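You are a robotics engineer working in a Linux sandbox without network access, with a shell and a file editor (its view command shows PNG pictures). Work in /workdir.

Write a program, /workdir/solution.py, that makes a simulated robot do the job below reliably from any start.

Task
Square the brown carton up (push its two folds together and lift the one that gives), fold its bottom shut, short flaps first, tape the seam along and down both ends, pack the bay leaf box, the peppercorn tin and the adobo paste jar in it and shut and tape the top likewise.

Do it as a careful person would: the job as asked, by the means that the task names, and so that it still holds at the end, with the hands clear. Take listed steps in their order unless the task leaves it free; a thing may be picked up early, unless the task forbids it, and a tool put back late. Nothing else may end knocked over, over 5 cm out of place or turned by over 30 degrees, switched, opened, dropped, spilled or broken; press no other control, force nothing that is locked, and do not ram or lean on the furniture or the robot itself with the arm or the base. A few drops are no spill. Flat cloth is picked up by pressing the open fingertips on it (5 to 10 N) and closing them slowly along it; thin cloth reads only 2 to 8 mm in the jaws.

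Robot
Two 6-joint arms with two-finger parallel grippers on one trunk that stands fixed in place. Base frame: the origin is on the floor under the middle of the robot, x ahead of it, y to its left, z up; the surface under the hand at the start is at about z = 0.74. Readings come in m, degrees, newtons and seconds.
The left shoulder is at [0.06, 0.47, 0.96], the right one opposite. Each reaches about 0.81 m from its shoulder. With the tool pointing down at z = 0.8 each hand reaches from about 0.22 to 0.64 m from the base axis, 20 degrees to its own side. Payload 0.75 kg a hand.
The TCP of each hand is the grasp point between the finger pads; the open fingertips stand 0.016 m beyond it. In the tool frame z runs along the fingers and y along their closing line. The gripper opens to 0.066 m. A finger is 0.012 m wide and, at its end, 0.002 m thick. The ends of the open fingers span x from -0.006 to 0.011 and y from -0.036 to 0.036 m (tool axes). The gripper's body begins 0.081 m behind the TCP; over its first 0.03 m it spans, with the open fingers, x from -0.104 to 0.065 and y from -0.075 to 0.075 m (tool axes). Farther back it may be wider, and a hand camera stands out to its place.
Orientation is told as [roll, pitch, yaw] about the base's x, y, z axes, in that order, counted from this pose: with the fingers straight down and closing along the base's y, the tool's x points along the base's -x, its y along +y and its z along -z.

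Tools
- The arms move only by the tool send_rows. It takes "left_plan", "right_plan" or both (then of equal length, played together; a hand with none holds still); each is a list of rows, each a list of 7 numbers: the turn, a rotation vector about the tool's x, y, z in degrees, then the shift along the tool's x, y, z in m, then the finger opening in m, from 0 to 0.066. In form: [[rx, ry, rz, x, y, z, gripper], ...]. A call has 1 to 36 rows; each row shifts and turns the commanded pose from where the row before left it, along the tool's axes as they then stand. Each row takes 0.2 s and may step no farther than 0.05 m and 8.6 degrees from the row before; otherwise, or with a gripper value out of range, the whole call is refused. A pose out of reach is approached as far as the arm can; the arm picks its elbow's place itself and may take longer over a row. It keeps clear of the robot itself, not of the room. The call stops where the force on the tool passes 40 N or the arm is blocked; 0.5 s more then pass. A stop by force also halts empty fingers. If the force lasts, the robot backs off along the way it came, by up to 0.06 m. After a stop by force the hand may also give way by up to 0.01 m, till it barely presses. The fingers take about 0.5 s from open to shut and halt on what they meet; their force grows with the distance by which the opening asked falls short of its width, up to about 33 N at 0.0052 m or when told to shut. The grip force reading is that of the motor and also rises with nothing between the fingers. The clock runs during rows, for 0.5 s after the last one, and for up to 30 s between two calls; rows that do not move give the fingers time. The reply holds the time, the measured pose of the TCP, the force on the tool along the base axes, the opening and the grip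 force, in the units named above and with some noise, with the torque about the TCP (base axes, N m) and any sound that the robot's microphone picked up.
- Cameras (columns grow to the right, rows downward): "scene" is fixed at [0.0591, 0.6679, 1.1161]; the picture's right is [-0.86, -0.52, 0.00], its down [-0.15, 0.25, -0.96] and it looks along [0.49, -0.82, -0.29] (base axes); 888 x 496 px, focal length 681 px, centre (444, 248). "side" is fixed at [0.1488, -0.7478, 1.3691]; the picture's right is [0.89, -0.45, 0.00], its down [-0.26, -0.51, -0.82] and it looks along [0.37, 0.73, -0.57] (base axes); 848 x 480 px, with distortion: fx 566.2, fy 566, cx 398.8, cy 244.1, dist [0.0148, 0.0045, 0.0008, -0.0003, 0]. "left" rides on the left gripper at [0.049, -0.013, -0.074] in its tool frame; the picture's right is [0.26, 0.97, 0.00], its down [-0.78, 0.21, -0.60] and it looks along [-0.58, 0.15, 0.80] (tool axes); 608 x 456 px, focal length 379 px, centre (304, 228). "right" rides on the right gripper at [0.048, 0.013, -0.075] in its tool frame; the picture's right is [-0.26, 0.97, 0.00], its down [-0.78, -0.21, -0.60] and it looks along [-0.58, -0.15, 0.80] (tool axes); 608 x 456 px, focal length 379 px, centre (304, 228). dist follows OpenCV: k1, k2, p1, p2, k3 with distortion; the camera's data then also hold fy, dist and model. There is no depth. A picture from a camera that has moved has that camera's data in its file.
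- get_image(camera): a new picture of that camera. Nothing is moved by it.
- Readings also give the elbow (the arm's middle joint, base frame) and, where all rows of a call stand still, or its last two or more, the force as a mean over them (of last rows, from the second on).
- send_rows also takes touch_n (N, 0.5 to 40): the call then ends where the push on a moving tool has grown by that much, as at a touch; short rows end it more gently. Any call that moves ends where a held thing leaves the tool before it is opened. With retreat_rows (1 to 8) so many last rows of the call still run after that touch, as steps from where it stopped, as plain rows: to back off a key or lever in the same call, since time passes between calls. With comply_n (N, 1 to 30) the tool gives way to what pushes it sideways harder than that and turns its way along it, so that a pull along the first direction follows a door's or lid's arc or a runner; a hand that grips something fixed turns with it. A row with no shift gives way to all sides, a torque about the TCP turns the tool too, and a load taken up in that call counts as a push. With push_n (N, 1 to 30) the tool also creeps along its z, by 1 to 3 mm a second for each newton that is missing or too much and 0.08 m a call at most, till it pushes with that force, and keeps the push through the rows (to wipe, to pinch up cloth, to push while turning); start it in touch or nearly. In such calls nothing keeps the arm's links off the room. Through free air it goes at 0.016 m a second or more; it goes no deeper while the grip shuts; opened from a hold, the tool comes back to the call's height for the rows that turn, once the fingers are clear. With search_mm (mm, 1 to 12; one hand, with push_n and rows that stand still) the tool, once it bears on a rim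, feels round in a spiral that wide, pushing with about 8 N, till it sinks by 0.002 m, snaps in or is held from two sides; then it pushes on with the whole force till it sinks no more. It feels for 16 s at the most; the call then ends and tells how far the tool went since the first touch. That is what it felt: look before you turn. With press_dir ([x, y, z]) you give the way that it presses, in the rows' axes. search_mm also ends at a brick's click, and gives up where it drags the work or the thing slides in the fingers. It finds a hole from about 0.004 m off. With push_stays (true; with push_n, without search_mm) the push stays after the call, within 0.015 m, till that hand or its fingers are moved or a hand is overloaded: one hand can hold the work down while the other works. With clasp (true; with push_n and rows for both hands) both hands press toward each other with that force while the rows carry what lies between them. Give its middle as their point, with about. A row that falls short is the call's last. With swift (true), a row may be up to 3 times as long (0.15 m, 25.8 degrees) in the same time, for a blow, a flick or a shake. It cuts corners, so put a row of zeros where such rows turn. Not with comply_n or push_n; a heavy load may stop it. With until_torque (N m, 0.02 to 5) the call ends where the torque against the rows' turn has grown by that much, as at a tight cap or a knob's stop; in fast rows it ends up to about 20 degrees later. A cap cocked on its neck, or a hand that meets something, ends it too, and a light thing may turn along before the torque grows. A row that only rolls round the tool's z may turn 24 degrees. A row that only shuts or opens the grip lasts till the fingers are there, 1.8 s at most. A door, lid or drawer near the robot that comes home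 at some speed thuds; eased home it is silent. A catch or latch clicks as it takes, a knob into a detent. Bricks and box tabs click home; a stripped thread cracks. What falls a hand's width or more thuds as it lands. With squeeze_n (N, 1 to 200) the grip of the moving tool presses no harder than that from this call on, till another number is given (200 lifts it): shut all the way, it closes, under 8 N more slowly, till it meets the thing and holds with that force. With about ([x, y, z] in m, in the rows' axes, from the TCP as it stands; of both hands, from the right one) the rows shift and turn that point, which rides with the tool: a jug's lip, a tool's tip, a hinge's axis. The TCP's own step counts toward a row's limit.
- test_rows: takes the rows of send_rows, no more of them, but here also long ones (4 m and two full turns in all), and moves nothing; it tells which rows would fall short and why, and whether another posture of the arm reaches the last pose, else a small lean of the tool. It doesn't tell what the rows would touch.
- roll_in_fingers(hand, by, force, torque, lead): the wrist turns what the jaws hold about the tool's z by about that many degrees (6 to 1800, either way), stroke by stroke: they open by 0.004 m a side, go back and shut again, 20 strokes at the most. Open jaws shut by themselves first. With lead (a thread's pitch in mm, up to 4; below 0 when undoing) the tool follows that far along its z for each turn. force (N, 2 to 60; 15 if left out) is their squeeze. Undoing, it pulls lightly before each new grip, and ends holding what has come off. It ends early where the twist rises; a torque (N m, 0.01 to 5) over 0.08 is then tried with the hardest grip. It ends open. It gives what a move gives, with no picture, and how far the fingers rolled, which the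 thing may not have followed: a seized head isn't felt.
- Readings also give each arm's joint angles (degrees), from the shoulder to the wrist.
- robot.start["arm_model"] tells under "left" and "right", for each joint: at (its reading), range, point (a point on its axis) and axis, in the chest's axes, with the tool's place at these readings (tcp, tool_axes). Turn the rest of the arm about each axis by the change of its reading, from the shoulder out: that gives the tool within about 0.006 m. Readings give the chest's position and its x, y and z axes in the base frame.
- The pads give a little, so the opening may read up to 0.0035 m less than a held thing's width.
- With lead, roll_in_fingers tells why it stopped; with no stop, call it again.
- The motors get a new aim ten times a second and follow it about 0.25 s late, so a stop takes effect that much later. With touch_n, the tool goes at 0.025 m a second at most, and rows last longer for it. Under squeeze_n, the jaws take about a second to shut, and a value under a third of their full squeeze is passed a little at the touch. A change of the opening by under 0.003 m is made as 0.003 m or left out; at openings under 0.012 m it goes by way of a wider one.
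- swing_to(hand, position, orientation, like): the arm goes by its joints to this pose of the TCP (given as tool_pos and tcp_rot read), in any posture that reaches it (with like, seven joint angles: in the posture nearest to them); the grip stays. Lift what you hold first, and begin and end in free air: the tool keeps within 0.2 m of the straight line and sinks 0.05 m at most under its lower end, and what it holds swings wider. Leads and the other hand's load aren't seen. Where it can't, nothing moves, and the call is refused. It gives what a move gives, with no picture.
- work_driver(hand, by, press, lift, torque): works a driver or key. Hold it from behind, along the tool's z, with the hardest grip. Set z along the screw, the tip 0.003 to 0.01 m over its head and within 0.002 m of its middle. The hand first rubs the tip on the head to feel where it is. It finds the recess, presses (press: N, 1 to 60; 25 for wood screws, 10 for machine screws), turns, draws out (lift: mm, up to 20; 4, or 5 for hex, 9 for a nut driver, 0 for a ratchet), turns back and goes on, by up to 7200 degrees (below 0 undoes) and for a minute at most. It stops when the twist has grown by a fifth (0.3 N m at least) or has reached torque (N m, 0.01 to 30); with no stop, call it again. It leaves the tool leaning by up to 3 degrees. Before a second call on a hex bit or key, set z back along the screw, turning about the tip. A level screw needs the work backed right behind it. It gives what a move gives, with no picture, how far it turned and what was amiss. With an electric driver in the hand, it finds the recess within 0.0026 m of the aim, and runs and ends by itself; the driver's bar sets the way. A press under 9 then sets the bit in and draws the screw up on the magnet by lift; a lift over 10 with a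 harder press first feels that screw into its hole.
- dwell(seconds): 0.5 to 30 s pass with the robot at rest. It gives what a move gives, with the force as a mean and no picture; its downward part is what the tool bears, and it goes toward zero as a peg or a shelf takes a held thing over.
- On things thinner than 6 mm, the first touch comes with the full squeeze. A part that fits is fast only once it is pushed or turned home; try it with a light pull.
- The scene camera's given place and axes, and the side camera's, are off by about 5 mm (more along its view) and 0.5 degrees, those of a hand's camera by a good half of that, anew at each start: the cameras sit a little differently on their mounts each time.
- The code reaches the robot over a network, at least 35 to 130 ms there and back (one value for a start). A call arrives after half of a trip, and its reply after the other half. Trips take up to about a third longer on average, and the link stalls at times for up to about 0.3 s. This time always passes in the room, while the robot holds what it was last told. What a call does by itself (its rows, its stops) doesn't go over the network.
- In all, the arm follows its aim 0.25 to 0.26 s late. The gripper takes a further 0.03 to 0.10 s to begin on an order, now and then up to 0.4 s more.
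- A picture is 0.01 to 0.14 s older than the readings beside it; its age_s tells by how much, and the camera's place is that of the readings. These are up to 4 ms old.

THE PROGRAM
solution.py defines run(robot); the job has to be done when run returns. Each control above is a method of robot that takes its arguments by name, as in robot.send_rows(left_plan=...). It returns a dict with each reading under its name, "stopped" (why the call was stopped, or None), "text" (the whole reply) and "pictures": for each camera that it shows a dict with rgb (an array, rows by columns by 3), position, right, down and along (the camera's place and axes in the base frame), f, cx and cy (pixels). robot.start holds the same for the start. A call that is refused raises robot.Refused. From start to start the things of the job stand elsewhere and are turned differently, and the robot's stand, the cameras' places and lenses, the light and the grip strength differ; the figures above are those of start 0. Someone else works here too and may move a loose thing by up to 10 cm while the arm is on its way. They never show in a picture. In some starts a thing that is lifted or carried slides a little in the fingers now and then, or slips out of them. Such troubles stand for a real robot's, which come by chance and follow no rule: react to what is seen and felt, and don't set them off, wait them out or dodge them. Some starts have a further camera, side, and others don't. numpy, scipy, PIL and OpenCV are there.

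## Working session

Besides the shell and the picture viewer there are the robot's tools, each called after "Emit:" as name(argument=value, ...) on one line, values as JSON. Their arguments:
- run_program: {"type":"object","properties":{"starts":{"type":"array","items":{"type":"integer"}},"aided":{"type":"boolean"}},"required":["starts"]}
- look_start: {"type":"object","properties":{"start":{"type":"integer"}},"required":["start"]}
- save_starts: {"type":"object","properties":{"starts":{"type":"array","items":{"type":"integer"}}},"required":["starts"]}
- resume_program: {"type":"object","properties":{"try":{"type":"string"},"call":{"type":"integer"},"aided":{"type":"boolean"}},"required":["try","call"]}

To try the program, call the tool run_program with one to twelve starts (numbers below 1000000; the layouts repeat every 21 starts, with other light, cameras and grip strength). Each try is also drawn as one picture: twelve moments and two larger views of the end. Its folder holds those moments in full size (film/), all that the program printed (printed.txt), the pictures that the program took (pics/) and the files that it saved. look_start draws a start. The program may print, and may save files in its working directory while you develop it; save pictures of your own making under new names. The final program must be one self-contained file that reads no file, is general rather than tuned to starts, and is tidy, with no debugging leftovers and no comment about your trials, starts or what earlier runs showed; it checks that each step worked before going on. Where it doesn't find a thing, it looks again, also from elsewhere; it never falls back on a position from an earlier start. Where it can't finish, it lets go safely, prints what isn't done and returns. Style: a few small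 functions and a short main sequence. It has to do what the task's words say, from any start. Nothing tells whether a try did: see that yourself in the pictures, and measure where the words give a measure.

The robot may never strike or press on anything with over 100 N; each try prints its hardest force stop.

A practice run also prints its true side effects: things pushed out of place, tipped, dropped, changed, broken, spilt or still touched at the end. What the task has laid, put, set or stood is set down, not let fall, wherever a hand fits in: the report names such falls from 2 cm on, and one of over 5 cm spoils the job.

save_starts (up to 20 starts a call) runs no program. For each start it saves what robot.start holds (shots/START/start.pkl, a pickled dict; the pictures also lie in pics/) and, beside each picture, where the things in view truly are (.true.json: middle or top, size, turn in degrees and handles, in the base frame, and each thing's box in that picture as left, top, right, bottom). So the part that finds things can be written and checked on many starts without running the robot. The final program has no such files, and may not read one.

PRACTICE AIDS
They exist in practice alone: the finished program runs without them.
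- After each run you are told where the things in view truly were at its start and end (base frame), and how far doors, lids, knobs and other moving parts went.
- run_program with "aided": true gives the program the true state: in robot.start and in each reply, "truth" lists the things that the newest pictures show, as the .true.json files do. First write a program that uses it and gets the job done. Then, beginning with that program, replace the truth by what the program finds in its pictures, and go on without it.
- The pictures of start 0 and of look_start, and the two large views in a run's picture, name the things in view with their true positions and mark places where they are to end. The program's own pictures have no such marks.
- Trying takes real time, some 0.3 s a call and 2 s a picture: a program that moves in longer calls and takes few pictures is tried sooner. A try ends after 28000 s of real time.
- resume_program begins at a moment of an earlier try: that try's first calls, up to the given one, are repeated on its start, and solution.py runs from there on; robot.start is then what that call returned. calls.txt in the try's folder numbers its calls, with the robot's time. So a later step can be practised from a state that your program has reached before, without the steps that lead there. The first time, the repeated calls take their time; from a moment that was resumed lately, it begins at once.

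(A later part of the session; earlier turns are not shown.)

```bash
cd /workdir && ls && wc -l src/*.py solution.py && cat mk.sh && cat lq
```

```text
calib1.pkl
dev
dry
dryp
last
lg
lq
mk.sh
mkt.sh
old
pics
rs
runs
shots
solution.py
src
start0
tm
tools
view
   200 src/a_geo.py
   256 src/b_arm.py
   280 src/c_see.py
    42 src/d_survey.py
   194 src/d_things.py
   220 src/e_carton.py
   146 src/f_flaps.py
   170 src/g_tape.py
   180 src/h_plan.py
   226 src/i_pack.py
   298 src/k_job.py
    33 src/z_main.py
  2310 solution.py
  4555 total
#!/bin/sh
# dev build; STOP=name from the environment
cd /workdir; { cat src/[a-z]_*.py dev/h2.py; echo "STOP = '$STOP'"; } > solution.py; python3 -c "import ast;ast.parse(open('solution.py').read())"
#!/bin/sh
# lq RUN pattern width maxlines : key lines of each start's log
cd /workdir; for d in runs/$1_start*; do echo "== ${d##*start}"; grep -E "$2" $d/log.txt | sed -e 's/ o0//g; s/ b [-0-9/]* t [-0-9/]* \([0-9]\)/ \1/' | cut -c1-${3:-130} | head -${4:-12}; done
```

```bash
cd /workdir && ./mk.sh && python3 tools/clean.py /tmp/final.py && wc -l /tmp/final.py && sed -n 1,480p /tmp/final.py
```

```text
2185 lines; 0 over 120
2185 /tmp/final.py
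import itertools
import math
from collections import namedtuple

import cv2
import numpy as np
from scipy.ndimage import map_coordinates
from scipy.optimize import least_squares
from scipy.spatial.transform import Rotation

X, Y, Z = np.eye(3)
NONE = np.zeros(3)
TABLE = 0.74
OPEN = 0.066


class Trouble(Exception):
    """A step cannot be finished."""


# ---------------------------------------------------------------- geometry

def V(*values):
    return np.array(values, float)


def unit(v):
    return np.asarray(v, float) / np.linalg.norm(v)


def spin(vector):
    """Rotation matrix of a rotation vector in radians."""
    return Rotation.from_rotvec(vector).as_matrix()


def turn(axis, degrees):
    return spin(unit(axis) * math.radians(degrees))


def rotvec(R):
    return Rotation.from_matrix(R).as_rotvec()


def angle_between(A, B):
    return math.degrees(math.acos(min(1, max(-1, (np.sum(A * B) - 1) / 2))))


def frame(z, x):
    """Axes whose z is given and whose x is as near to the given one as can be."""
    z = unit(z)
    x = unit(x - z * (x @ z))
    return np.column_stack([x, np.cross(z, x), z])


def rx(a):
    c, s = math.cos(a), math.sin(a)
    return np.array([[1, 0, 0], [0, c, -s], [0, s, c]])


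def ry(a):
    c, s = math.cos(a), math.sin(a)
    return np.array([[c, 0, s], [0, 1, 0], [-s, 0, c]])


def rz(a):
    c, s = math.cos(a), math.sin(a)
    return np.array([[c, -s, 0], [s, c, 0], [0, 0, 1]])


def sind(degrees):
    return math.sin(math.radians(degrees))


def cosd(degrees):
    return math.cos(math.radians(degrees))


def heading(azimuth):
    return V(cosd(azimuth), sind(azimuth), 0)


def bearing(vector):
    return math.degrees(math.atan2(vector[1], vector[0]))


def block(x, y, z):
    return np.array(list(itertools.product(x, y, z)))


def drum(x, y, radius, z):
    return np.array([V(x, y, height) + radius * heading(azimuth) for azimuth in range(0, 360, 15) for height in z])


class Site:
    """A level frame. On the carton, u runs along its length to the right and v away from the robot."""

    def __init__(self, place, yaw):
        self.place, self.yaw, self.axes = np.array(place, float), float(yaw), rz(math.radians(yaw))
        self.u, self.v = self.axes.T[:2]

    def at(self, u, v, z=0):
        return self.place + self.axes @ V(u, v, z)

    def moved(self, u=0, v=0, z=0, yaw=0):
        return Site(self.at(u, v, z), self.yaw + yaw)

    def points(self, local):
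        return self.place + local @ self.axes.T

    def near(self, other, distance, degrees):
        return np.linalg.norm(self.place - other.place) < distance and abs(self.yaw - other.yaw) < degrees

    def facing(self, yaw):
        """This site, or else the same turned end for end, whichever is nearer to a yaw."""
        return Site(self.place, yaw + (self.yaw - yaw + 90) % 180 - 90)

    def toward(self, other, share):
        return Site(self.place + (other.place - self.place) * share, self.yaw + (other.yaw - self.yaw) * share)


# ---------------------------------------------------------------- kinematics

DOWN = np.diag([-1.0, 1.0, -1.0])
SHOULDER = {'left': V(0.06, 0.47, 0.96), 'right': V(0.06, -0.47, 0.96)}
JOINT_SIGNS = {'left': V(-1, 1, 1, -1, 1, -1), 'right': V(1, 1, 1, 1, 1, 1)}
JOINT_MIN = np.radians([-172, -102, 4, -170, -102, -170])
JOINT_MAX = np.radians([172, 68, 175, 170, 123, 170])
STIFFNESS = V(80, 160, 280, 85, 250, 13)
UPPER_ARM, FOREARM, HAND = V(0.06, 0, 0.3), 0.3, 0.1997
FLANGE = np.array([[0, 0, 1.0], [0, 1, 0], [-1, 0, 0]])


def chain(side, q):
    """The tool's place and axes, and a point on each joint's axis with its direction."""
    R1 = rz(q[0])
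    R3 = R1 @ ry(q[1] + q[2] - math.pi / 2)
    R4 = R3 @ rx(q[3])
    R6 = R4 @ ry(q[4]) @ rx(q[5])
    shoulder = SHOULDER[side]
    elbow = shoulder + R1 @ ry(q[1]) @ UPPER_ARM
    wrist = elbow + R3[:, 0] * FOREARM
    points = np.array([shoulder, shoulder, elbow, wrist, wrist, wrist])
    axes = np.array([Z, R1[:, 1], R1[:, 1], R3[:, 0], R4[:, 1], R6[:, 0]])
    return wrist + R6[:, 0] * HAND, R6 @ FLANGE, points, axes


def pointing(azimuth, tilt):
    """Tool axes: tilted from straight down toward an azimuth."""
    return rz(math.radians(azimuth)) @ ry(math.radians(-tilt)) @ DOWN


def forward(side, q):
    return chain(side, q)[:2]


def jacobian(side, q):
    p, _, points, axes = chain(side, q)
    return np.vstack([np.cross(axes, p - points).T, axes.T])


def posture(side, p, R, near=None):
    """Joint angles for a pose, with the wrist bent the way nearest to near; None out of reach."""
    d = p - R[:, 2] * HAND - SHOULDER[side]
    span, upper = np.linalg.norm(d), np.linalg.norm(UPPER_ARM)
    if not 0.1 < span < upper + FOREARM - 0.004:
        return None
    crank = math.atan2(UPPER_ARM[0], UPPER_ARM[2])
    rise = math.acos((upper ** 2 + span ** 2 - FOREARM ** 2) / (2 * upper * span))
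    bend = math.acos((span ** 2 - upper ** 2 - FOREARM ** 2) / (2 * upper * FOREARM))
    arm = [math.atan2(d[1], d[0]), math.atan2(math.hypot(d[0], d[1]), d[2]) - rise - crank, bend + crank]
    M = (rz(arm[0]) @ ry(arm[1] + arm[2] - math.pi / 2)).T @ R @ FLANGE.T
    ways = [V(*arm, math.atan2(s * M[1, 0], -s * M[2, 0]), s * math.acos(min(1, max(-1, M[0, 0]))),
              math.atan2(s * M[0, 1], s * M[0, 2])) for s in (1, -1)]
    return ways[0] if near is None else min(ways, key=lambda way: np.abs(way - near).sum())


def inverse(side, p, R, near=None):
    """Likewise, but None also beyond the joints' limits."""
    q = posture(side, p, R, near)
    return q if q is not None and np.all(q > JOINT_MIN) and np.all(q < JOINT_MAX) else None


def refine(side, q, p, R):
    """Joint angles close to q that agree with a finely measured pose."""
    p0, R0 = forward(side, q)
    J = jacobian(side, q) * V(1, 1, 1, 0.1, 0.1, 0.1)[:, None]
    return q + np.linalg.solve(J.T @ J + 1e-4 * np.eye(6), J.T @ np.r_[p - p0, 0.1 * rotvec(R @ R0.T)])


def lag(side, q, way):
    """How far the soft joints stay behind their aim: sag under the links' weight, and friction."""
    _, R, points, axes = chain(side, q)
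    load = np.zeros(6)
    for joint, centre, mass in ((1, points[1:3].mean(0), 0.8), (2, points[2:4].mean(0), 0.75),
                                (5, points[3] + 0.09 * R[:, 2], 0.7)):
        load[:joint + 1] += (axes * np.cross(centre - points, -9.81 * mass * Z)).sum(1)[:joint + 1]
    friction = V(0.1, 0.25 + 0.085 * abs(load[1]), 0.45, 0.33, 0.3, 0.25)
    return np.radians(V(0, 0.13, 0.1, 0.4, 0.35, 0) * load - way * friction)


# ---------------------------------------------------------------- arms

TIP = V(0.002, 0, 0.016)
EASY_WRIST = V(0, 0, 1.5, 0, 1.5, 0)


def with_tip(point, axes, grip=0, push=NONE, tip=TIP):
    """The pose (place, axes, opening, push) that has a point of the fingers at a point of the room."""
    return point - axes @ tip, axes, grip, push


def raised(pose, height):
    return pose[0] + Z * height, pose[1], pose[2], NONE


def in_reach(side, pose):
    """A pose, drawn toward the shoulder as far as the arm needs."""
    p, R = pose[:2]
    for _ in range(40):
        if np.linalg.norm(p - R[:, 2] * HAND - SHOULDER[side]) > 0.57:
            p = p + 0.005 * unit((SHOULDER[side] - p) * V(1, 1, 0))
    return (p, *pose[1:])


def above(poses, height):
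    """The poses of both hands, raised and within reach."""
    return [in_reach(side, raised(pose, height)) for side, pose in zip(SHOULDER, poses)]


def way_out(arm):
    """Poses that take a hand's push off, back it away a little and lift it, if it is low or holds the gun."""
    p, R = arm.at
    lift = np.clip(1.05 - p[2], 0.06 * (arm.load[0] > 0), 0.17)
    back = (p - R[:, 2] * V(0.015, 0.015, 0), R, arm.grip, NONE)
    poses = (p, *back[1:]), back, in_reach(arm.side, raised(back, lift))
    return [pose for pose in poses if lift and inverse(arm.side, *pose[:2]) is not None]


class Arm:
    """One arm. Poses are true ones: the errors of the readings are allowed for."""

    def __init__(self, side, reply):
        self.side = side
        self.errors = np.zeros(12)      # joint offsets, then shift and turn of the camera on its mount
        self.grey = np.zeros(2)         # the tint that the table has in its camera
        self.way = np.zeros(6)          # the direction in which each joint last moved
        self.trim = np.zeros(6)         # how much each joint was measured to lag beyond the model
        self.grip, self.push = OPEN, np.zeros(3)
        self.load = (0.0, np.zeros(3))  # mass in the hand, and its centre in the tool's frame
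        self.lever = np.zeros(3)        # where the push acts, in the tool's frame
        self.adrift = False             # whether a stop has left its commanded pose in doubt
        self.read(reply)
        self.aim = (forward(side, self.reading)[0] + V(0.001, 0, 0.0055), DOWN)
        self.target = self.reading.copy()

    def read(self, reply):
        get = lambda name: np.array(reply[f'{self.side}_{name}'], float)
        q = np.radians(np.delete(get('joint angles'), 2)) * JOINT_SIGNS[self.side]
        R = Rotation.from_euler('xyz', get('tcp_rot'), degrees=True).as_matrix() @ DOWN
        self.reading = refine(self.side, q, get('tool_pos'), R)
        self.force, self.opening = get('wrist_force'), float(get('opening'))

    @property
    def at(self):
        return forward(self.side, self.reading + self.errors[:6])

    @property
    def goal(self):
        return forward(self.side, self.target + self.errors[:6])

    @property
    def pose(self):
        return (*self.goal, self.grip, self.push)

    def point(self, local):
        """Where a point of the tool is."""
        p, R = self.at
        return p + R @ local

    def solve(self, p, R, near):
        """Joint angles for a pose: within their limits, or hardly farther out than they are."""
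        q, now = posture(self.side, p, R, near), self.reading + self.errors[:6]
        if q is None or np.any(q < np.minimum(JOINT_MIN, now - 0.03)) or np.any(q > np.maximum(JOINT_MAX, now + 0.03)):
            raise Trouble(f'the {self.side} hand cannot reach {np.round(p, 3)}')
        return q

    def steps(self, path):
        """A path in joint readings, with the opening and push at each."""
        q, steps = self.target + self.errors[:6], []
        for p, R, grip, push in path:
            q = self.solve(p, R, q)
            steps.append((q - self.errors[:6], grip, push))
        return steps

    def strain(self):
        """How far the soft joints give under the hand's push and load."""
        weight, R = 9.81 * self.load[0] * Z, self.goal[1]
        wrench = np.r_[self.push + weight, np.cross(R @ self.load[1], weight) + np.cross(R @ self.lever, self.push)]
        return jacobian(self.side, self.target).T @ wrench / STIFFNESS

    def command(self):
        return forward(self.side, self.target - lag(self.side, self.target, self.way) - self.trim + self.strain())

    def row(self, q, grip, push):
        """The row that takes the commanded pose to where it must be for the hand to push so at q."""
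        self.way = np.clip(self.way + (q - self.target) / math.radians(0.4), -1, 1)
        self.target, self.grip, self.push = q, grip, push
        (p, R), (p0, R0) = self.command(), self.aim
        twist, shift = np.degrees(rotvec(R0.T @ R)), R0.T @ (p - p0)
        twist *= min(1, 8.5 / (np.linalg.norm(twist) + 1e-9))
        shift *= min(1, 0.049 / (np.linalg.norm(shift) + 1e-9))
        self.aim = (p0 + R0 @ shift, R0 @ spin(np.radians(twist)))
        return [float(value) for value in (*twist, *shift, grip)]

    def compliance(self):
        """How far the hand gives to a force, as a matrix."""
        J = jacobian(self.side, self.target)[:3]
        return J / STIFFNESS @ J.T

    def miss(self):
        return self.goal[0] - self.at[0]

    def halted(self):
        """After a stop the commanded pose is the measured one."""
        self.target, self.push = self.reading.copy(), np.zeros(3)
        self.trim[:] = 0
        self.aim, self.adrift = self.command(), True

    def line(self, *keys, step=0.03, after=None):
        """Poses along straight lines through keys (place, axes, opening, push); None keeps a value."""
        poses = list(after or [])
        for key in keys:
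            p0, R0, _, f0 = last = poses[-1] if poses else self.pose
            p1, R1, grip, f1 = (old if new is None else new for new, old in zip((*key, None, None, None), last))
            twist = rotvec(R0.T @ R1)
            n = math.ceil(max(np.linalg.norm(p1 - p0) / step, angle_between(R0, R1) / 6.5,
                              np.linalg.norm(f1 - f0) / 4, 1) - 1e-6)
            poses += [(p0 + (p1 - p0) * t, R0 @ spin(twist * t), grip, f0 + (f1 - f0) * t)
                      for t in np.arange(1, n + 1) / n]
        return poses

    def swing(self, p, R, grip, near):
        """Poses along an even move of the joints; where the wrist passes through straight, it moves alone."""
        first, last = self.target + self.errors[:6], self.solve(p, R, near)
        keys = [first, last]
        if first[4] * last[4] < 0:
            straight = first + (last - first) * first[4] / (first[4] - last[4])
            keys[1:1] = [straight + np.eye(6)[4] * np.clip(q[4], -0.23, 0.15) for q in (first, last)]
        poses = []
        for q0, q1 in zip(keys, keys[1:]):
            fine = [forward(self.side, q0 + (q1 - q0) * t) for t in np.linspace(0, 1, 21)]
            pace = max(max(np.linalg.norm(a[0] - b[0]) / 0.035, angle_between(a[1], b[1]) / 7)
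                       for a, b in zip(fine, fine[1:]))
            n = max(1, math.ceil(pace * 20), math.ceil(np.abs(q1 - q0).max() / 0.2))
            poses += [(*forward(self.side, q0 + (q1 - q0) * i / n), grip, NONE) for i in range(1, n + 1)]
        return poses


class Rig:
    """Both arms and their cameras."""

    def __init__(self, robot):
        self.robot = robot
        self.arms = self.left, self.right = Arm('left', robot.start), Arm('right', robot.start)
        self.heard = ''
        self.doubted = None             # where a thing was last missed from close by

    def move(self, left=None, right=None, shortfall=0.012, **options):
        """Plays lists of poses; a hand that is stopped, or falls short by more than is allowed, is trouble."""
        paths = {arm: arm.steps(path) for arm, path in zip(self.arms, (left, right)) if path}
        count = max(map(len, paths.values()), default=0)
        for first in range(0, count, 36):
            rows = range(first, min(count, first + 36))
            plans = {arm.side + '_plan': [arm.row(*path[min(i, len(path) - 1)]) for i in rows]
                     for arm, path in paths.items()}
            reply = self.robot.send_rows(**plans, **options)
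            self.left.read(reply)
            self.right.read(reply)
            self.heard = reply.get('heard', '')
            halted = [arm for arm in paths if reply['stopped']
                      or f'{arm.side} hand out of reach' in reply['text'] and np.linalg.norm(arm.miss()) > shortfall]
            for arm in halted:
                arm.halted()
            if halted:
                raise Trouble(reply['stopped'] or f'the {halted[0].side} hand fell short')
            if 'thud' in self.heard and self.right.load[0] > 0.4:
                raise Trouble('the tape gun was heard to fall')

    def go(self, left, right, step=0.03):
        """Moves each hand that is given a pose there along a straight line."""
        self.move(*[pose and arm.line(pose, step=step) for arm, pose in zip(self.arms, (left, right))])

    def travel(self, left, right, near=(EASY_WRIST, EASY_WRIST)):
        """Swings each hand that is given a pose there through free air, and sees that it arrives."""
        paths = [pose and arm.swing(*pose[:3], like) for arm, pose, like in zip(self.arms, (left, right), near)]
        self.move(*paths, shortfall=np.inf)
        for arm, path in zip(self.arms, paths):
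            if path and (np.abs(arm.reading - arm.target).max() > 0.2 or np.linalg.norm(arm.miss()) > 0.02):
                self.anchor(arm)

    def anchor(self, arm):
        """Gives an arm its commanded pose and posture outright, where rows only add to the last."""
        p, R = arm.command()
        try:
            reply = self.robot.swing_to(
                hand=arm.side, position=p.tolist(),
                orientation=Rotation.from_matrix(R @ DOWN).as_euler('xyz', degrees=True).tolist(),
                like=np.insert(np.degrees(arm.target * JOINT_SIGNS[arm.side]), 2, 0).tolist())
        except self.robot.Refused as refusal:
            arm.halted()
            raise Trouble(f'the {arm.side} arm cannot swing: {refusal}') from None
        arm.aim, arm.adrift = (p, R), False
        arm.read(reply)

    def follow(self, hands, angles, strength=1.15):
        """Bends a flap by the poses hands(angle, strength), and adapts the strength to how the flap keeps up."""
        for angle in angles:
            pushes = [strong[3] - weak[3] for weak, strong in zip(hands(angle, 0), hands(angle, 1))]
            for _ in range(3):
                self.go(*hands(angle, strength), 0.007)
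                behind = sum(push @ arm.miss() for arm, push in zip(self.arms, pushes))
                give = sum(push @ arm.compliance() @ push for arm, push in zip(self.arms, pushes))
                strength = np.clip(strength + np.clip(0.6 * behind / give, -0.25, 0.2), 0.5, 1.9)
                if behind < 0.007 * np.linalg.norm(pushes, axis=1).max():
                    break
        return strength

    def one(self, arm, path, **options):
        self.move(**{arm.side: path}, **options)

    def wait(self, seconds):
        reply = self.robot.dwell(seconds=seconds)
        for arm in self.arms:
            arm.read(reply)

    def settle(self, *arms, within=0.0015):
        """Corrects hands in free air till they are where they were sent."""
        for _ in range(3):
            again = {}
            for arm in arms:
                if np.linalg.norm(arm.miss()) > within:
                    miss = arm.reading - arm.target
                    wrong = np.abs(miss) > np.radians([0.08, 0.08, 0.08, 0.3, 0.15, 0.6])
                    arm.trim += miss * wrong
                    arm.way[wrong] = -np.sign(miss[wrong])
                    again[arm.side] = [arm.pose]
            if not again:
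                break
            self.move(**again)

    def look(self, arm):
        return View(arm, self.robot.get_image(camera=arm.side)['pictures'][arm.side])


# ---------------------------------------------------------------- pictures

def mount(side):
    """Place and axes (right, down, along) of a hand camera in the tool's frame."""
    s = 1 if side == 'left' else -1
    return V(0.0484, -0.0126 * s, -0.0741), frame(V(-0.5775, 0.153 * s, 0.802), V(0.2565 * s, 0.9665, 0))


def camera_pose(side, q, errors):
    p, R = forward(side, q + errors[:6])
    place, axes = mount(side)
    return p + R @ (place + errors[6:9]), R @ spin(errors[9:]) @ axes


def looking(side, eye, spot, roll):
    """A pose that puts the camera at eye, or as near as the arm reaches, with spot in the free part of the picture."""
    place, axes = mount(side)
    for share, rolled in itertools.product(np.arange(0, 0.6, 0.06), (0, 40, -40, 80, -80)):
        point = eye + (SHOULDER[side] - eye) * V(share, share, 0)
        along = unit(spot - point)
        R = frame(along, np.cross(heading(roll + rolled), along)) @ rx(math.radians(-8)) @ axes.T
        p = point - R @ place
        if np.linalg.norm(p - R[:, 2] * HAND - SHOULDER[side]) < 0.572 and inverse(side, p, R) is not None:
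            break
    return p, R, OPEN
```

Emit:
run_program(starts=[488,489,490,491,497,498,499,500,505,513,519,526], aided=true)

```text
start 488: the program ran to its end; ended at 1452 s after 806 calls; force stops 0; side effects: none; picture: runs/089_start488/film.png
truly, at the start (base frame, m): brown carton middle [0.338, -0.145, 0.742], turned -60.0 degrees; bay leaf box middle [0.334, 0.192, 0.762], turned 59.0 degrees; brown carton inside top [0.3, -0.167, 0.818], turned -60.0 degrees; peppercorn tin middle [0.399, 0.146, 0.764], turned 55.0 degrees; adobo paste jar middle [0.464, 0.1, 0.764], turned 55.0 degrees; brown carton left wall middle [0.321, -0.115, 0.748], turned to 2.0 degrees (shut 90.0, open 0.0); brown carton back wall middle [0.413, -0.275, 0.751], turned to 178.0 degrees (shut 90.0, open 0.0); brown carton front top flap middle [0.416, -0.101, 0.742], turned to 0.0 degrees (shut 90.0, open 0.0); brown carton left top flap middle [0.395, -0.073, 0.748], turned to 0.0 degrees (shut 90.0, open 0.0); brown carton front bottom flap middle [0.261, -0.189, 0.742], turned to 0.0 degrees (shut 90.0, open 0.0); brown carton back top flap middle [0.49, -0.232, 0.751], turned to 0.0 degrees (shut 90.0, open 0.0); brown carton left bottom flap middle [0.247, -0.157, 0.748], turned to 0.0 degrees (shut 90.0, open 0.0); brown carton back bottom flap middle [0.335, -0.319, 0.751], turned to 0.0 degrees (shut 90.0, open 0.0); brown carton right wall middle [0.43, -0.306, 0.744], turned to 2.0 degrees (shut 90.0, open 0.0); brown carton right top flap middle [0.504, -0.264, 0.744], turned to -0.0 degrees (shut 90.0, open 0.0); brown carton right bottom flap middle [0.356, -0.348, 0.744], turned to -0.0 degrees (shut 90.0, open 0.0)
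truly, at the end (base frame, m): brown carton middle [0.487, -0.192, 0.792], turned -98.0 degrees; bay leaf box middle [0.376, -0.225, 0.765], turned -7.0 degrees; brown carton inside top [0.411, -0.181, 0.748], turned -98.0 degrees; peppercorn tin middle [0.368, -0.134, 0.768], turned -122.0 degrees; adobo paste jar middle [0.459, -0.14, 0.768], turned 48.0 degrees; red tape gun middle [0.496, -0.636, 0.769], turned -22.0 degrees; brown carton left top flap middle [0.421, -0.109, 0.839], turned to 90.0 degrees (shut 90.0, open 0.0); brown carton back top flap middle [0.372, -0.177, 0.843], turned to 90.3 degrees (shut 90.0, open 0.0); brown carton front top flap middle [0.449, -0.187, 0.843], turned to 90.3 degrees (shut 90.0, open 0.0); brown carton left wall middle [0.425, -0.071, 0.792], turned to 89.5 degrees (shut 90.0, open 0.0); brown carton back wall middle [0.334, -0.172, 0.792], turned to 90.5 degrees (shut 90.0, open 0.0); brown carton right top flap middle [0.4, -0.255, 0.839], turned to 90.0 degrees (shut 90.0, open 0.0); brown carton left bottom flap middle [0.421, -0.109, 0.745], turned to 89.7 degrees (shut 90.0, open 0.0); brown carton right wall middle [0.395, -0.293, 0.792], turned to 89.5 degrees (shut 90.0, open 0.0); brown carton back bottom flap middle [0.372, -0.177, 0.742], turned to 90.0 degrees (shut 90.0, open 0.0); pink tray middle [0.399, 0.146, 0.747], turned 55.0 degrees
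truly, parts that move: brown carton left wall turns from 90 (shut) to 0 (open) degrees: 2 at the start, 2 to 135 on the way, 89.5 at the end; brown carton back wall turns from 90 (shut) to 0 (open) degrees: 178 at the start, 45 to 178 on the way, 90.5 at the end; brown carton front top flap turns from 90 (shut) to 0 (open) degrees: 0 at the start, -2.7 to 90.3 on the way, 90.3 at the end; brown carton left top flap turns from 90 (shut) to 0 (open) degrees: 0 at the start, 0 to 112 on the way, 90 at the end; brown carton front bottom flap turns from 90 (shut) to 0 (open) degrees: 0 at the start, 0 to 90.3 on the way, 90 at the end; brown carton back top flap turns from 90 (shut) to 0 (open) degrees: 0 at the start, -1 to 90.3 on the way, 90.3 at the end; brown carton left bottom flap turns from 90 (shut) to 0 (open) degrees: 0 at the start, 0 to 117.6 on the way, 89.7 at the end; brown carton back bottom flap turns from 90 (shut) to 0 (open) degrees: 0 at the start, -0.1 to 90.3 on the way, 90 at the end
The carton is packed, and taped below and above.

start 489: the program ran to its end; ended at 1315 s after 738 calls; force stops 0; side effects: none; picture: runs/089_start489/film.png
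truly, at the start (base frame, m): brown carton middle [0.397, -0.097, 0.742], turned -81.0 degrees; bay leaf box middle [0.381, 0.252, 0.762], turned 76.0 degrees; brown carton inside top [0.353, -0.105, 0.818], turned -81.0 degrees; peppercorn tin middle [0.457, 0.227, 0.764], turned 72.0 degrees; adobo paste jar middle [0.533, 0.202, 0.764], turned 72.0 degrees; brown carton left bottom flap middle [0.308, -0.077, 0.748], turned to 0.0 degrees (shut 90.0, open 0.0); brown carton front bottom flap middle [0.31, -0.112, 0.742], turned to 0.0 degrees (shut 90.0, open 0.0); brown carton left wall middle [0.392, -0.063, 0.748], turned to 2.0 degrees (shut 90.0, open 0.0); pink tray middle [0.457, 0.227, 0.747], turned 72.0 degrees; brown carton back bottom flap middle [0.334, -0.26, 0.751], turned to 0.0 degrees (shut 90.0, open 0.0); brown carton left top flap middle [0.476, -0.049, 0.748], turned to 0.0 degrees (shut 90.0, open 0.0); brown carton front top flap middle [0.485, -0.083, 0.742], turned to 0.0 degrees (shut 90.0, open 0.0); brown carton back wall middle [0.422, -0.245, 0.751], turned to 178.0 degrees (shut 90.0, open 0.0); brown carton right bottom flap middle [0.344, -0.294, 0.744], turned to -0.0 degrees (shut 90.0, open 0.0); brown carton right wall middle [0.428, -0.28, 0.744], turned to 2.0 degrees (shut 90.0, open 0.0); brown carton back top flap middle [0.509, -0.231, 0.751], turned to 0.0 degrees (shut 90.0, open 0.0)
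truly, at the end (base frame, m): brown carton middle [0.488, -0.192, 0.792], turned -102.0 degrees; bay leaf box middle [0.376, -0.219, 0.765], turned 169.0 degrees; brown carton inside top [0.413, -0.176, 0.748], turned -102.0 degrees; peppercorn tin middle [0.374, -0.126, 0.768], turned -115.0 degrees; adobo paste jar middle [0.466, -0.145, 0.768], turned 65.0 degrees; brown carton left top flap middle [0.427, -0.104, 0.839], turned to 90.0 degrees (shut 90.0, open 0.0); brown carton right top flap middle [0.398, -0.248, 0.839], turned to 90.0 degrees (shut 90.0, open 0.0); red tape gun middle [0.432, -0.501, 0.769], turned 1.0 degrees; brown carton back top flap middle [0.374, -0.169, 0.843], turned to 90.3 degrees (shut 90.0, open 0.0); brown carton right wall middle [0.39, -0.286, 0.792], turned to 89.8 degrees (shut 90.0, open 0.0); brown carton front top flap middle [0.45, -0.184, 0.843], turned to 90.3 degrees (shut 90.0, open 0.0); brown carton left wall middle [0.435, -0.067, 0.792], turned to 89.8 degrees (shut 90.0, open 0.0); brown carton back wall middle [0.337, -0.161, 0.792], turned to 90.2 degrees (shut 90.0, open 0.0); brown carton right bottom flap middle [0.398, -0.248, 0.745], turned to 89.7 degrees (shut 90.0, open 0.0); brown carton left bottom flap middle [0.427, -0.104, 0.745], turned to 89.7 degrees (shut 90.0, open 0.0); brown carton back bottom flap middle [0.374, -0.169, 0.742], turned to 90.0 degrees (shut 90.0, open 0.0)
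truly, parts that move: brown carton left bottom flap turns from 90 (shut) to 0 (open) degrees: 0 at the start, 0 to 118.7 on the way, 89.7 at the end; brown carton front bottom flap turns from 90 (shut) to 0 (open) degrees: 0 at the start, 0 to 90.3 on the way, 90 at the end; brown carton left wall turns from 90 (shut) to 0 (open) degrees: 2 at the start, 2 to 135 on the way, 89.8 at the end; brown carton back bottom flap turns from 90 (shut) to 0 (open) degrees: 0 at the start, 0 to 90.3 on the way, 90 at the end; brown carton left top flap turns from 90 (shut) to 0 (open) degrees: 0 at the start, 0 to 114 on the way, 90 at the end; brown carton front top flap turns from 90 (shut) to 0 (open) degrees: 0 at the start, -3.1 to 90.3 on the way, 90.3 at the end; brown carton back wall turns from 90 (shut) to 0 (open) degrees: 178 at the start, 45 to 178 on the way, 90.2 at the end; brown carton right bottom flap turns from 90 (shut) to 0 (open) degrees: -0 at the start, -0 to 115.3 on the way, 89.7 at the end
The carton is packed, and taped below and above.

start 490: the program ran to its end; ended at 1453 s after 799 calls; force stops 0; side effects: none; picture: runs/089_start490/film.png
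truly, at the start (base frame, m): brown carton middle [0.499, -0.201, 0.742], turned -119.0 degrees; bay leaf box middle [0.582, 0.125, 0.762], turned -79.0 degrees; brown carton inside top [0.46, -0.179, 0.818], turned -119.0 degrees; peppercorn tin middle [0.502, 0.114, 0.764], turned -83.0 degrees; adobo paste jar middle [0.423, 0.104, 0.764], turned -83.0 degrees; brown carton back bottom flap middle [0.348, -0.288, 0.751], turned to 0.0 degrees (shut 90.0, open 0.0); brown carton front bottom flap middle [0.422, -0.157, 0.742], turned to 0.0 degrees (shut 90.0, open 0.0); brown carton left bottom flap middle [0.442, -0.129, 0.748], turned to 0.0 degrees (shut 90.0, open 0.0); brown carton right bottom flap middle [0.334, -0.32, 0.744], turned to -0.0 degrees (shut 90.0, open 0.0); brown carton back wall middle [0.425, -0.331, 0.751], turned to 178.0 degrees (shut 90.0, open 0.0); brown carton left wall middle [0.516, -0.17, 0.748], turned to 2.0 degrees (shut 90.0, open 0.0); brown carton right wall middle [0.408, -0.362, 0.744], turned to 2.0 degrees (shut 90.0, open 0.0); brown carton back top flap middle [0.502, -0.375, 0.751], turned to 0.0 degrees (shut 90.0, open 0.0); brown carton front top flap middle [0.576, -0.245, 0.742], turned to 0.0 degrees (shut 90.0, open 0.0); brown carton left top flap middle [0.59, -0.212, 0.748], turned to 0.0 degrees (shut 90.0, open 0.0); brown carton right top flap middle [0.482, -0.404, 0.744], turned to -0.0 degrees (shut 90.0, open 0.0)
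truly, at the end (base frame, m): brown carton middle [0.484, -0.192, 0.792], turned -100.0 degrees; bay leaf box middle [0.373, -0.219, 0.765], turned -8.0 degrees; brown carton inside top [0.409, -0.179, 0.748], turned -100.0 degrees; peppercorn tin middle [0.368, -0.129, 0.768], turned 69.0 degrees; adobo paste jar middle [0.461, -0.141, 0.768], turned -74.0 degrees; red tape gun middle [0.444, -0.617, 0.769], turned 24.0 degrees; brown carton left top flap middle [0.421, -0.106, 0.839], turned to 90.0 degrees (shut 90.0, open 0.0); brown carton back top flap middle [0.37, -0.173, 0.843], turned to 90.3 degrees (shut 90.0, open 0.0); brown carton front top flap middle [0.447, -0.185, 0.843], turned to 90.3 degrees (shut 90.0, open 0.0); brown carton left wall middle [0.428, -0.069, 0.792], turned to 89.6 degrees (shut 90.0, open 0.0); brown carton back wall middle [0.333, -0.166, 0.792], turned to 90.4 degrees (shut 90.0, open 0.0); brown carton right top flap middle [0.396, -0.252, 0.839], turned to 90.0 degrees (shut 90.0, open 0.0); brown carton left bottom flap middle [0.421, -0.106, 0.745], turned to 89.7 degrees (shut 90.0, open 0.0); brown carton right wall middle [0.389, -0.289, 0.792], turned to 89.6 degrees (shut 90.0, open 0.0); brown carton back bottom flap middle [0.37, -0.173, 0.742], turned to 90.0 degrees (shut 90.0, open 0.0); brown carton front bottom flap middle [0.447, -0.185, 0.742], turned to 90.0 degrees (shut 90.0, open 0.0)
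truly, parts that move: brown carton back bottom flap turns from 90 (shut) to 0 (open) degrees: 0 at the start, 0 to 90.3 on the way, 90 at the end; brown carton front bottom flap turns from 90 (shut) to 0 (open) degrees: 0 at the start, 0 to 90.5 on the way, 90 at the end; brown carton left bottom flap turns from 90 (shut) to 0 (open) degrees: 0 at the start, 0 to 123 on the way, 89.7 at the end; brown carton right bottom flap turns from 90 (shut) to 0 (open) degrees: -0 at the start, -0 to 116.3 on the way, 89.7 at the end; brown carton back wall turns from 90 (shut) to 0 (open) degrees: 178 at the start, 45 to 178 on the way, 90.4 at the end; brown carton left wall turns from 90 (shut) to 0 (open) degrees: 2 at the start, 2 to 135 on the way, 89.6 at the end; brown carton right wall turns from 90 (shut) to 0 (open) degrees: 2 at the start, 2 to 135 on the way, 89.6 at the end; brown carton back top flap turns from 90 (shut) to 0 (open) degrees: 0 at the start, -0.2 to 90.3 on the way, 90.3 at the end
The carton is packed, and taped below and above.

start 491: the program ran to its end; ended at 1339 s after 743 calls; force stops 0; side effects: none; picture: runs/089_start491/film.png
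truly, at the start (base frame, m): brown carton middle [0.445, -0.145, 0.742], turned -90.0 degrees; bay leaf box middle [0.371, 0.211, 0.762], turned 16.0 degrees; brown carton inside top [0.4, -0.145, 0.818], turned -90.0 degrees; peppercorn tin middle [0.387, 0.133, 0.764], turned 12.0 degrees; adobo paste jar middle [0.403, 0.055, 0.764], turned 12.0 degrees; brown carton left bottom flap middle [0.36, -0.11, 0.748], turned to 0.0 degrees (shut 90.0, open 0.0); brown carton front bottom flap middle [0.356, -0.145, 0.742], turned to 0.0 degrees (shut 90.0, open 0.0); brown carton left wall middle [0.445, -0.11, 0.748], turned to 2.0 degrees (shut 90.0, open 0.0); brown carton back bottom flap middle [0.356, -0.295, 0.751], turned to 0.0 degrees (shut 90.0, open 0.0); pink tray middle [0.387, 0.133, 0.747], turned 12.0 degrees; brown carton back wall middle [0.445, -0.295, 0.751], turned to 178.0 degrees (shut 90.0, open 0.0); brown carton right bottom flap middle [0.36, -0.33, 0.744], turned to -0.0 degrees (shut 90.0, open 0.0); brown carton left top flap middle [0.53, -0.11, 0.748], turned to 0.0 degrees (shut 90.0, open 0.0); brown carton front top flap middle [0.534, -0.145, 0.742], turned to 0.0 degrees (shut 90.0, open 0.0); brown carton right wall middle [0.445, -0.33, 0.744], turned to 2.0 degrees (shut 90.0, open 0.0); brown carton back top flap middle [0.534, -0.295, 0.751], turned to 0.0 degrees (shut 90.0, open 0.0)
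truly, at the end (base frame, m): brown carton middle [0.487, -0.191, 0.792], turned -99.0 degrees; bay leaf box middle [0.376, -0.223, 0.765], turned 171.0 degrees; brown carton inside top [0.411, -0.179, 0.748], turned -99.0 degrees; peppercorn tin middle [0.381, -0.131, 0.768], turned 90.0 degrees; adobo paste jar middle [0.459, -0.143, 0.768], turned -53.0 degrees; red tape gun middle [0.452, -0.544, 0.769], turned 0.0 degrees; brown carton left top flap middle [0.423, -0.107, 0.839], turned to 90.0 degrees (shut 90.0, open 0.0); brown carton back top flap middle [0.373, -0.174, 0.843], turned to 90.3 degrees (shut 90.0, open 0.0); brown carton right top flap middle [0.399, -0.252, 0.839], turned to 90.0 degrees (shut 90.0, open 0.0); brown carton right wall middle [0.393, -0.29, 0.792], turned to 89.5 degrees (shut 90.0, open 0.0); brown carton front top flap middle [0.449, -0.185, 0.843], turned to 90.3 degrees (shut 90.0, open 0.0); brown carton left wall middle [0.428, -0.069, 0.792], turned to 89.5 degrees (shut 90.0, open 0.0); brown carton back wall middle [0.335, -0.168, 0.792], turned to 90.5 degrees (shut 90.0, open 0.0); brown carton left bottom flap middle [0.423, -0.107, 0.745], turned to 89.7 degrees (shut 90.0, open 0.0); brown carton right bottom flap middle [0.399, -0.252, 0.745], turned to 89.7 degrees (shut 90.0, open 0.0); brown carton back bottom flap middle [0.373, -0.174, 0.742], turned to 90.0 degrees (shut 90.0, open 0.0)
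truly, parts that move: brown carton left bottom flap turns from 90 (shut) to 0 (open) degrees: 0 at the start, 0 to 119.2 on the way, 89.7 at the end; brown carton front bottom flap turns from 90 (shut) to 0 (open) degrees: 0 at the start, 0 to 90.6 on the way, 90 at the end; brown carton left wall turns from 90 (shut) to 0 (open) degrees: 2 at the start, 2 to 135 on the way, 89.5 at the end; brown carton back bottom flap turns from 90 (shut) to 0 (open) degrees: 0 at the start, 0 to 90.3 on the way, 90 at the end; brown carton back wall turns from 90 (shut) to 0 (open) degrees: 178 at the start, 45 to 178 on the way, 90.5 at the end; brown carton right bottom flap turns from 90 (shut) to 0 (open) degrees: -0 at the start, -0 to 115.3 on the way, 89.7 at the end; brown carton left top flap turns from 90 (shut) to 0 (open) degrees: 0 at the start, 0 to 115.5 on the way, 90 at the end; brown carton front top flap turns from 90 (shut) to 0 (open) degrees: 0 at the start, -3 to 90.3 on the way, 90.3 at the end
The carton is packed, and taped below and above.

start 497: the program ran to its end; ended at 1433 s after 787 calls; force stops 0; side effects: none; picture: runs/089_start497/film.png
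truly, at the start (base frame, m): brown carton middle [0.414, -0.201, 0.742], turned -69.0 degrees; bay leaf box middle [0.304, 0.048, 0.762], turned 105.0 degrees; brown carton inside top [0.372, -0.217, 0.818], turned -69.0 degrees; peppercorn tin middle [0.382, 0.063, 0.764], turned 101.0 degrees; adobo paste jar middle [0.461, 0.078, 0.764], turned 101.0 degrees; pink tray middle [0.382, 0.063, 0.747], turned 101.0 degrees; brown carton back bottom flap middle [0.385, -0.373, 0.751], turned to 0.0 degrees (shut 90.0, open 0.0); brown carton left wall middle [0.401, -0.168, 0.748], turned to 2.0 degrees (shut 90.0, open 0.0); brown carton front bottom flap middle [0.331, -0.233, 0.742], turned to 0.0 degrees (shut 90.0, open 0.0); brown carton back wall middle [0.468, -0.341, 0.751], turned to 178.0 degrees (shut 90.0, open 0.0); brown carton left top flap middle [0.48, -0.138, 0.748], turned to 0.0 degrees (shut 90.0, open 0.0); brown carton left bottom flap middle [0.322, -0.199, 0.748], turned to 0.0 degrees (shut 90.0, open 0.0); brown carton front top flap middle [0.497, -0.169, 0.742], turned to 0.0 degrees (shut 90.0, open 0.0); brown carton back top flap middle [0.551, -0.309, 0.751], turned to 0.0 degrees (shut 90.0, open 0.0); red tape gun middle [0.408, -0.549, 0.769], turned 16.0 degrees; leaflet middle [0.723, -0.139, 0.873], turned -83.0 degrees
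truly, at the end (base frame, m): brown carton middle [0.485, -0.19, 0.792], turned -98.0 degrees; bay leaf box middle [0.372, -0.229, 0.765], turned 172.0 degrees; brown carton inside top [0.409, -0.179, 0.748], turned -98.0 degrees; peppercorn tin middle [0.369, -0.134, 0.768], turned -146.0 degrees; red tape gun middle [0.41, -0.549, 0.769], turned 15.0 degrees; brown carton left top flap middle [0.419, -0.106, 0.839], turned to 90.0 degrees (shut 90.0, open 0.0); brown carton back top flap middle [0.37, -0.174, 0.843], turned to 90.3 degrees (shut 90.0, open 0.0); brown carton right top flap middle [0.398, -0.252, 0.839], turned to 90.0 degrees (shut 90.0, open 0.0); brown carton left wall middle [0.424, -0.068, 0.792], turned to 89.6 degrees (shut 90.0, open 0.0); brown carton front top flap middle [0.447, -0.184, 0.843], turned to 90.3 degrees (shut 90.0, open 0.0); brown carton right wall middle [0.393, -0.29, 0.792], turned to 89.6 degrees (shut 90.0, open 0.0); brown carton back wall middle [0.332, -0.169, 0.792], turned to 90.4 degrees (shut 90.0, open 0.0); pink tray middle [0.382, 0.063, 0.747], turned 101.0 degrees; brown carton left bottom flap middle [0.419, -0.106, 0.745], turned to 89.7 degrees (shut 90.0, open 0.0); brown carton back bottom flap middle [0.37, -0.174, 0.742], turned to 90.0 degrees (shut 90.0, open 0.0); brown carton front bottom flap middle [0.447, -0.184, 0.742], turned to 90.0 degrees (shut 90.0, open 0.0)
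truly, parts that move: brown carton back bottom flap turns from 90 (shut) to 0 (open) degrees: 0 at the start, 0 to 90.3 on the way, 90 at the end; brown carton left wall turns from 90 (shut) to 0 (open) degrees: 2 at the start, 2 to 135 on the way, 89.6 at the end; brown carton front bottom flap turns from 90 (shut) to 0 (open) degrees: 0 at the start, 0 to 90.3 on the way, 90 at the end; brown carton back wall turns from 90 (shut) to 0 (open) degrees: 178 at the start, 45 to 178 on the way, 90.4 at the end; brown carton left top flap turns from 90 (shut) to 0 (open) degrees: 0 at the start, 0 to 115.1 on the way, 90 at the end; brown carton left bottom flap turns from 90 (shut) to 0 (open) degrees: 0 at the start, 0 to 118.9 on the way, 89.7 at the end; brown carton front top flap turns from 90 (shut) to 0 (open) degrees: 0 at the start, -2.1 to 90.3 on the way, 90.3 at the end; brown carton back top flap turns from 90 (shut) to 0 (open) degrees: 0 at the start, -0.3 to 90.3 on the way, 90.3 at the end
The carton is packed, and taped below and above.

start 498: the program ran to its end; ended at 1365 s after 767 calls; force stops 0; side effects: none; picture: runs/089_start498/film.png
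truly, at the start (base frame, m): brown carton middle [0.464, -0.248, 0.742], turned -87.0 degrees; bay leaf box middle [0.511, 0.006, 0.762], turned -178.0 degrees; brown carton inside top [0.42, -0.25, 0.818], turned -87.0 degrees; peppercorn tin middle [0.515, 0.086, 0.764], turned 178.0 degrees; adobo paste jar middle [0.518, 0.166, 0.764], turned 178.0 degrees; brown carton front bottom flap middle [0.376, -0.252, 0.742], turned to 0.0 degrees (shut 90.0, open 0.0); brown carton back bottom flap middle [0.383, -0.402, 0.751], turned to 0.0 degrees (shut 90.0, open 0.0); brown carton left bottom flap middle [0.378, -0.217, 0.748], turned to 0.0 degrees (shut 90.0, open 0.0); brown carton back wall middle [0.472, -0.397, 0.751], turned to 178.0 degrees (shut 90.0, open 0.0); brown carton left wall middle [0.462, -0.213, 0.748], turned to 2.0 degrees (shut 90.0, open 0.0); brown carton right bottom flap middle [0.389, -0.437, 0.744], turned to -0.0 degrees (shut 90.0, open 0.0); brown carton right wall middle [0.474, -0.433, 0.744], turned to 2.0 degrees (shut 90.0, open 0.0); brown carton front top flap middle [0.553, -0.243, 0.742], turned to 0.0 degrees (shut 90.0, open 0.0); brown carton left top flap middle [0.547, -0.208, 0.748], turned to 0.0 degrees (shut 90.0, open 0.0); brown carton back top flap middle [0.561, -0.393, 0.751], turned to 0.0 degrees (shut 90.0, open 0.0); brown carton right top flap middle [0.559, -0.428, 0.744], turned to -0.0 degrees (shut 90.0, open 0.0)
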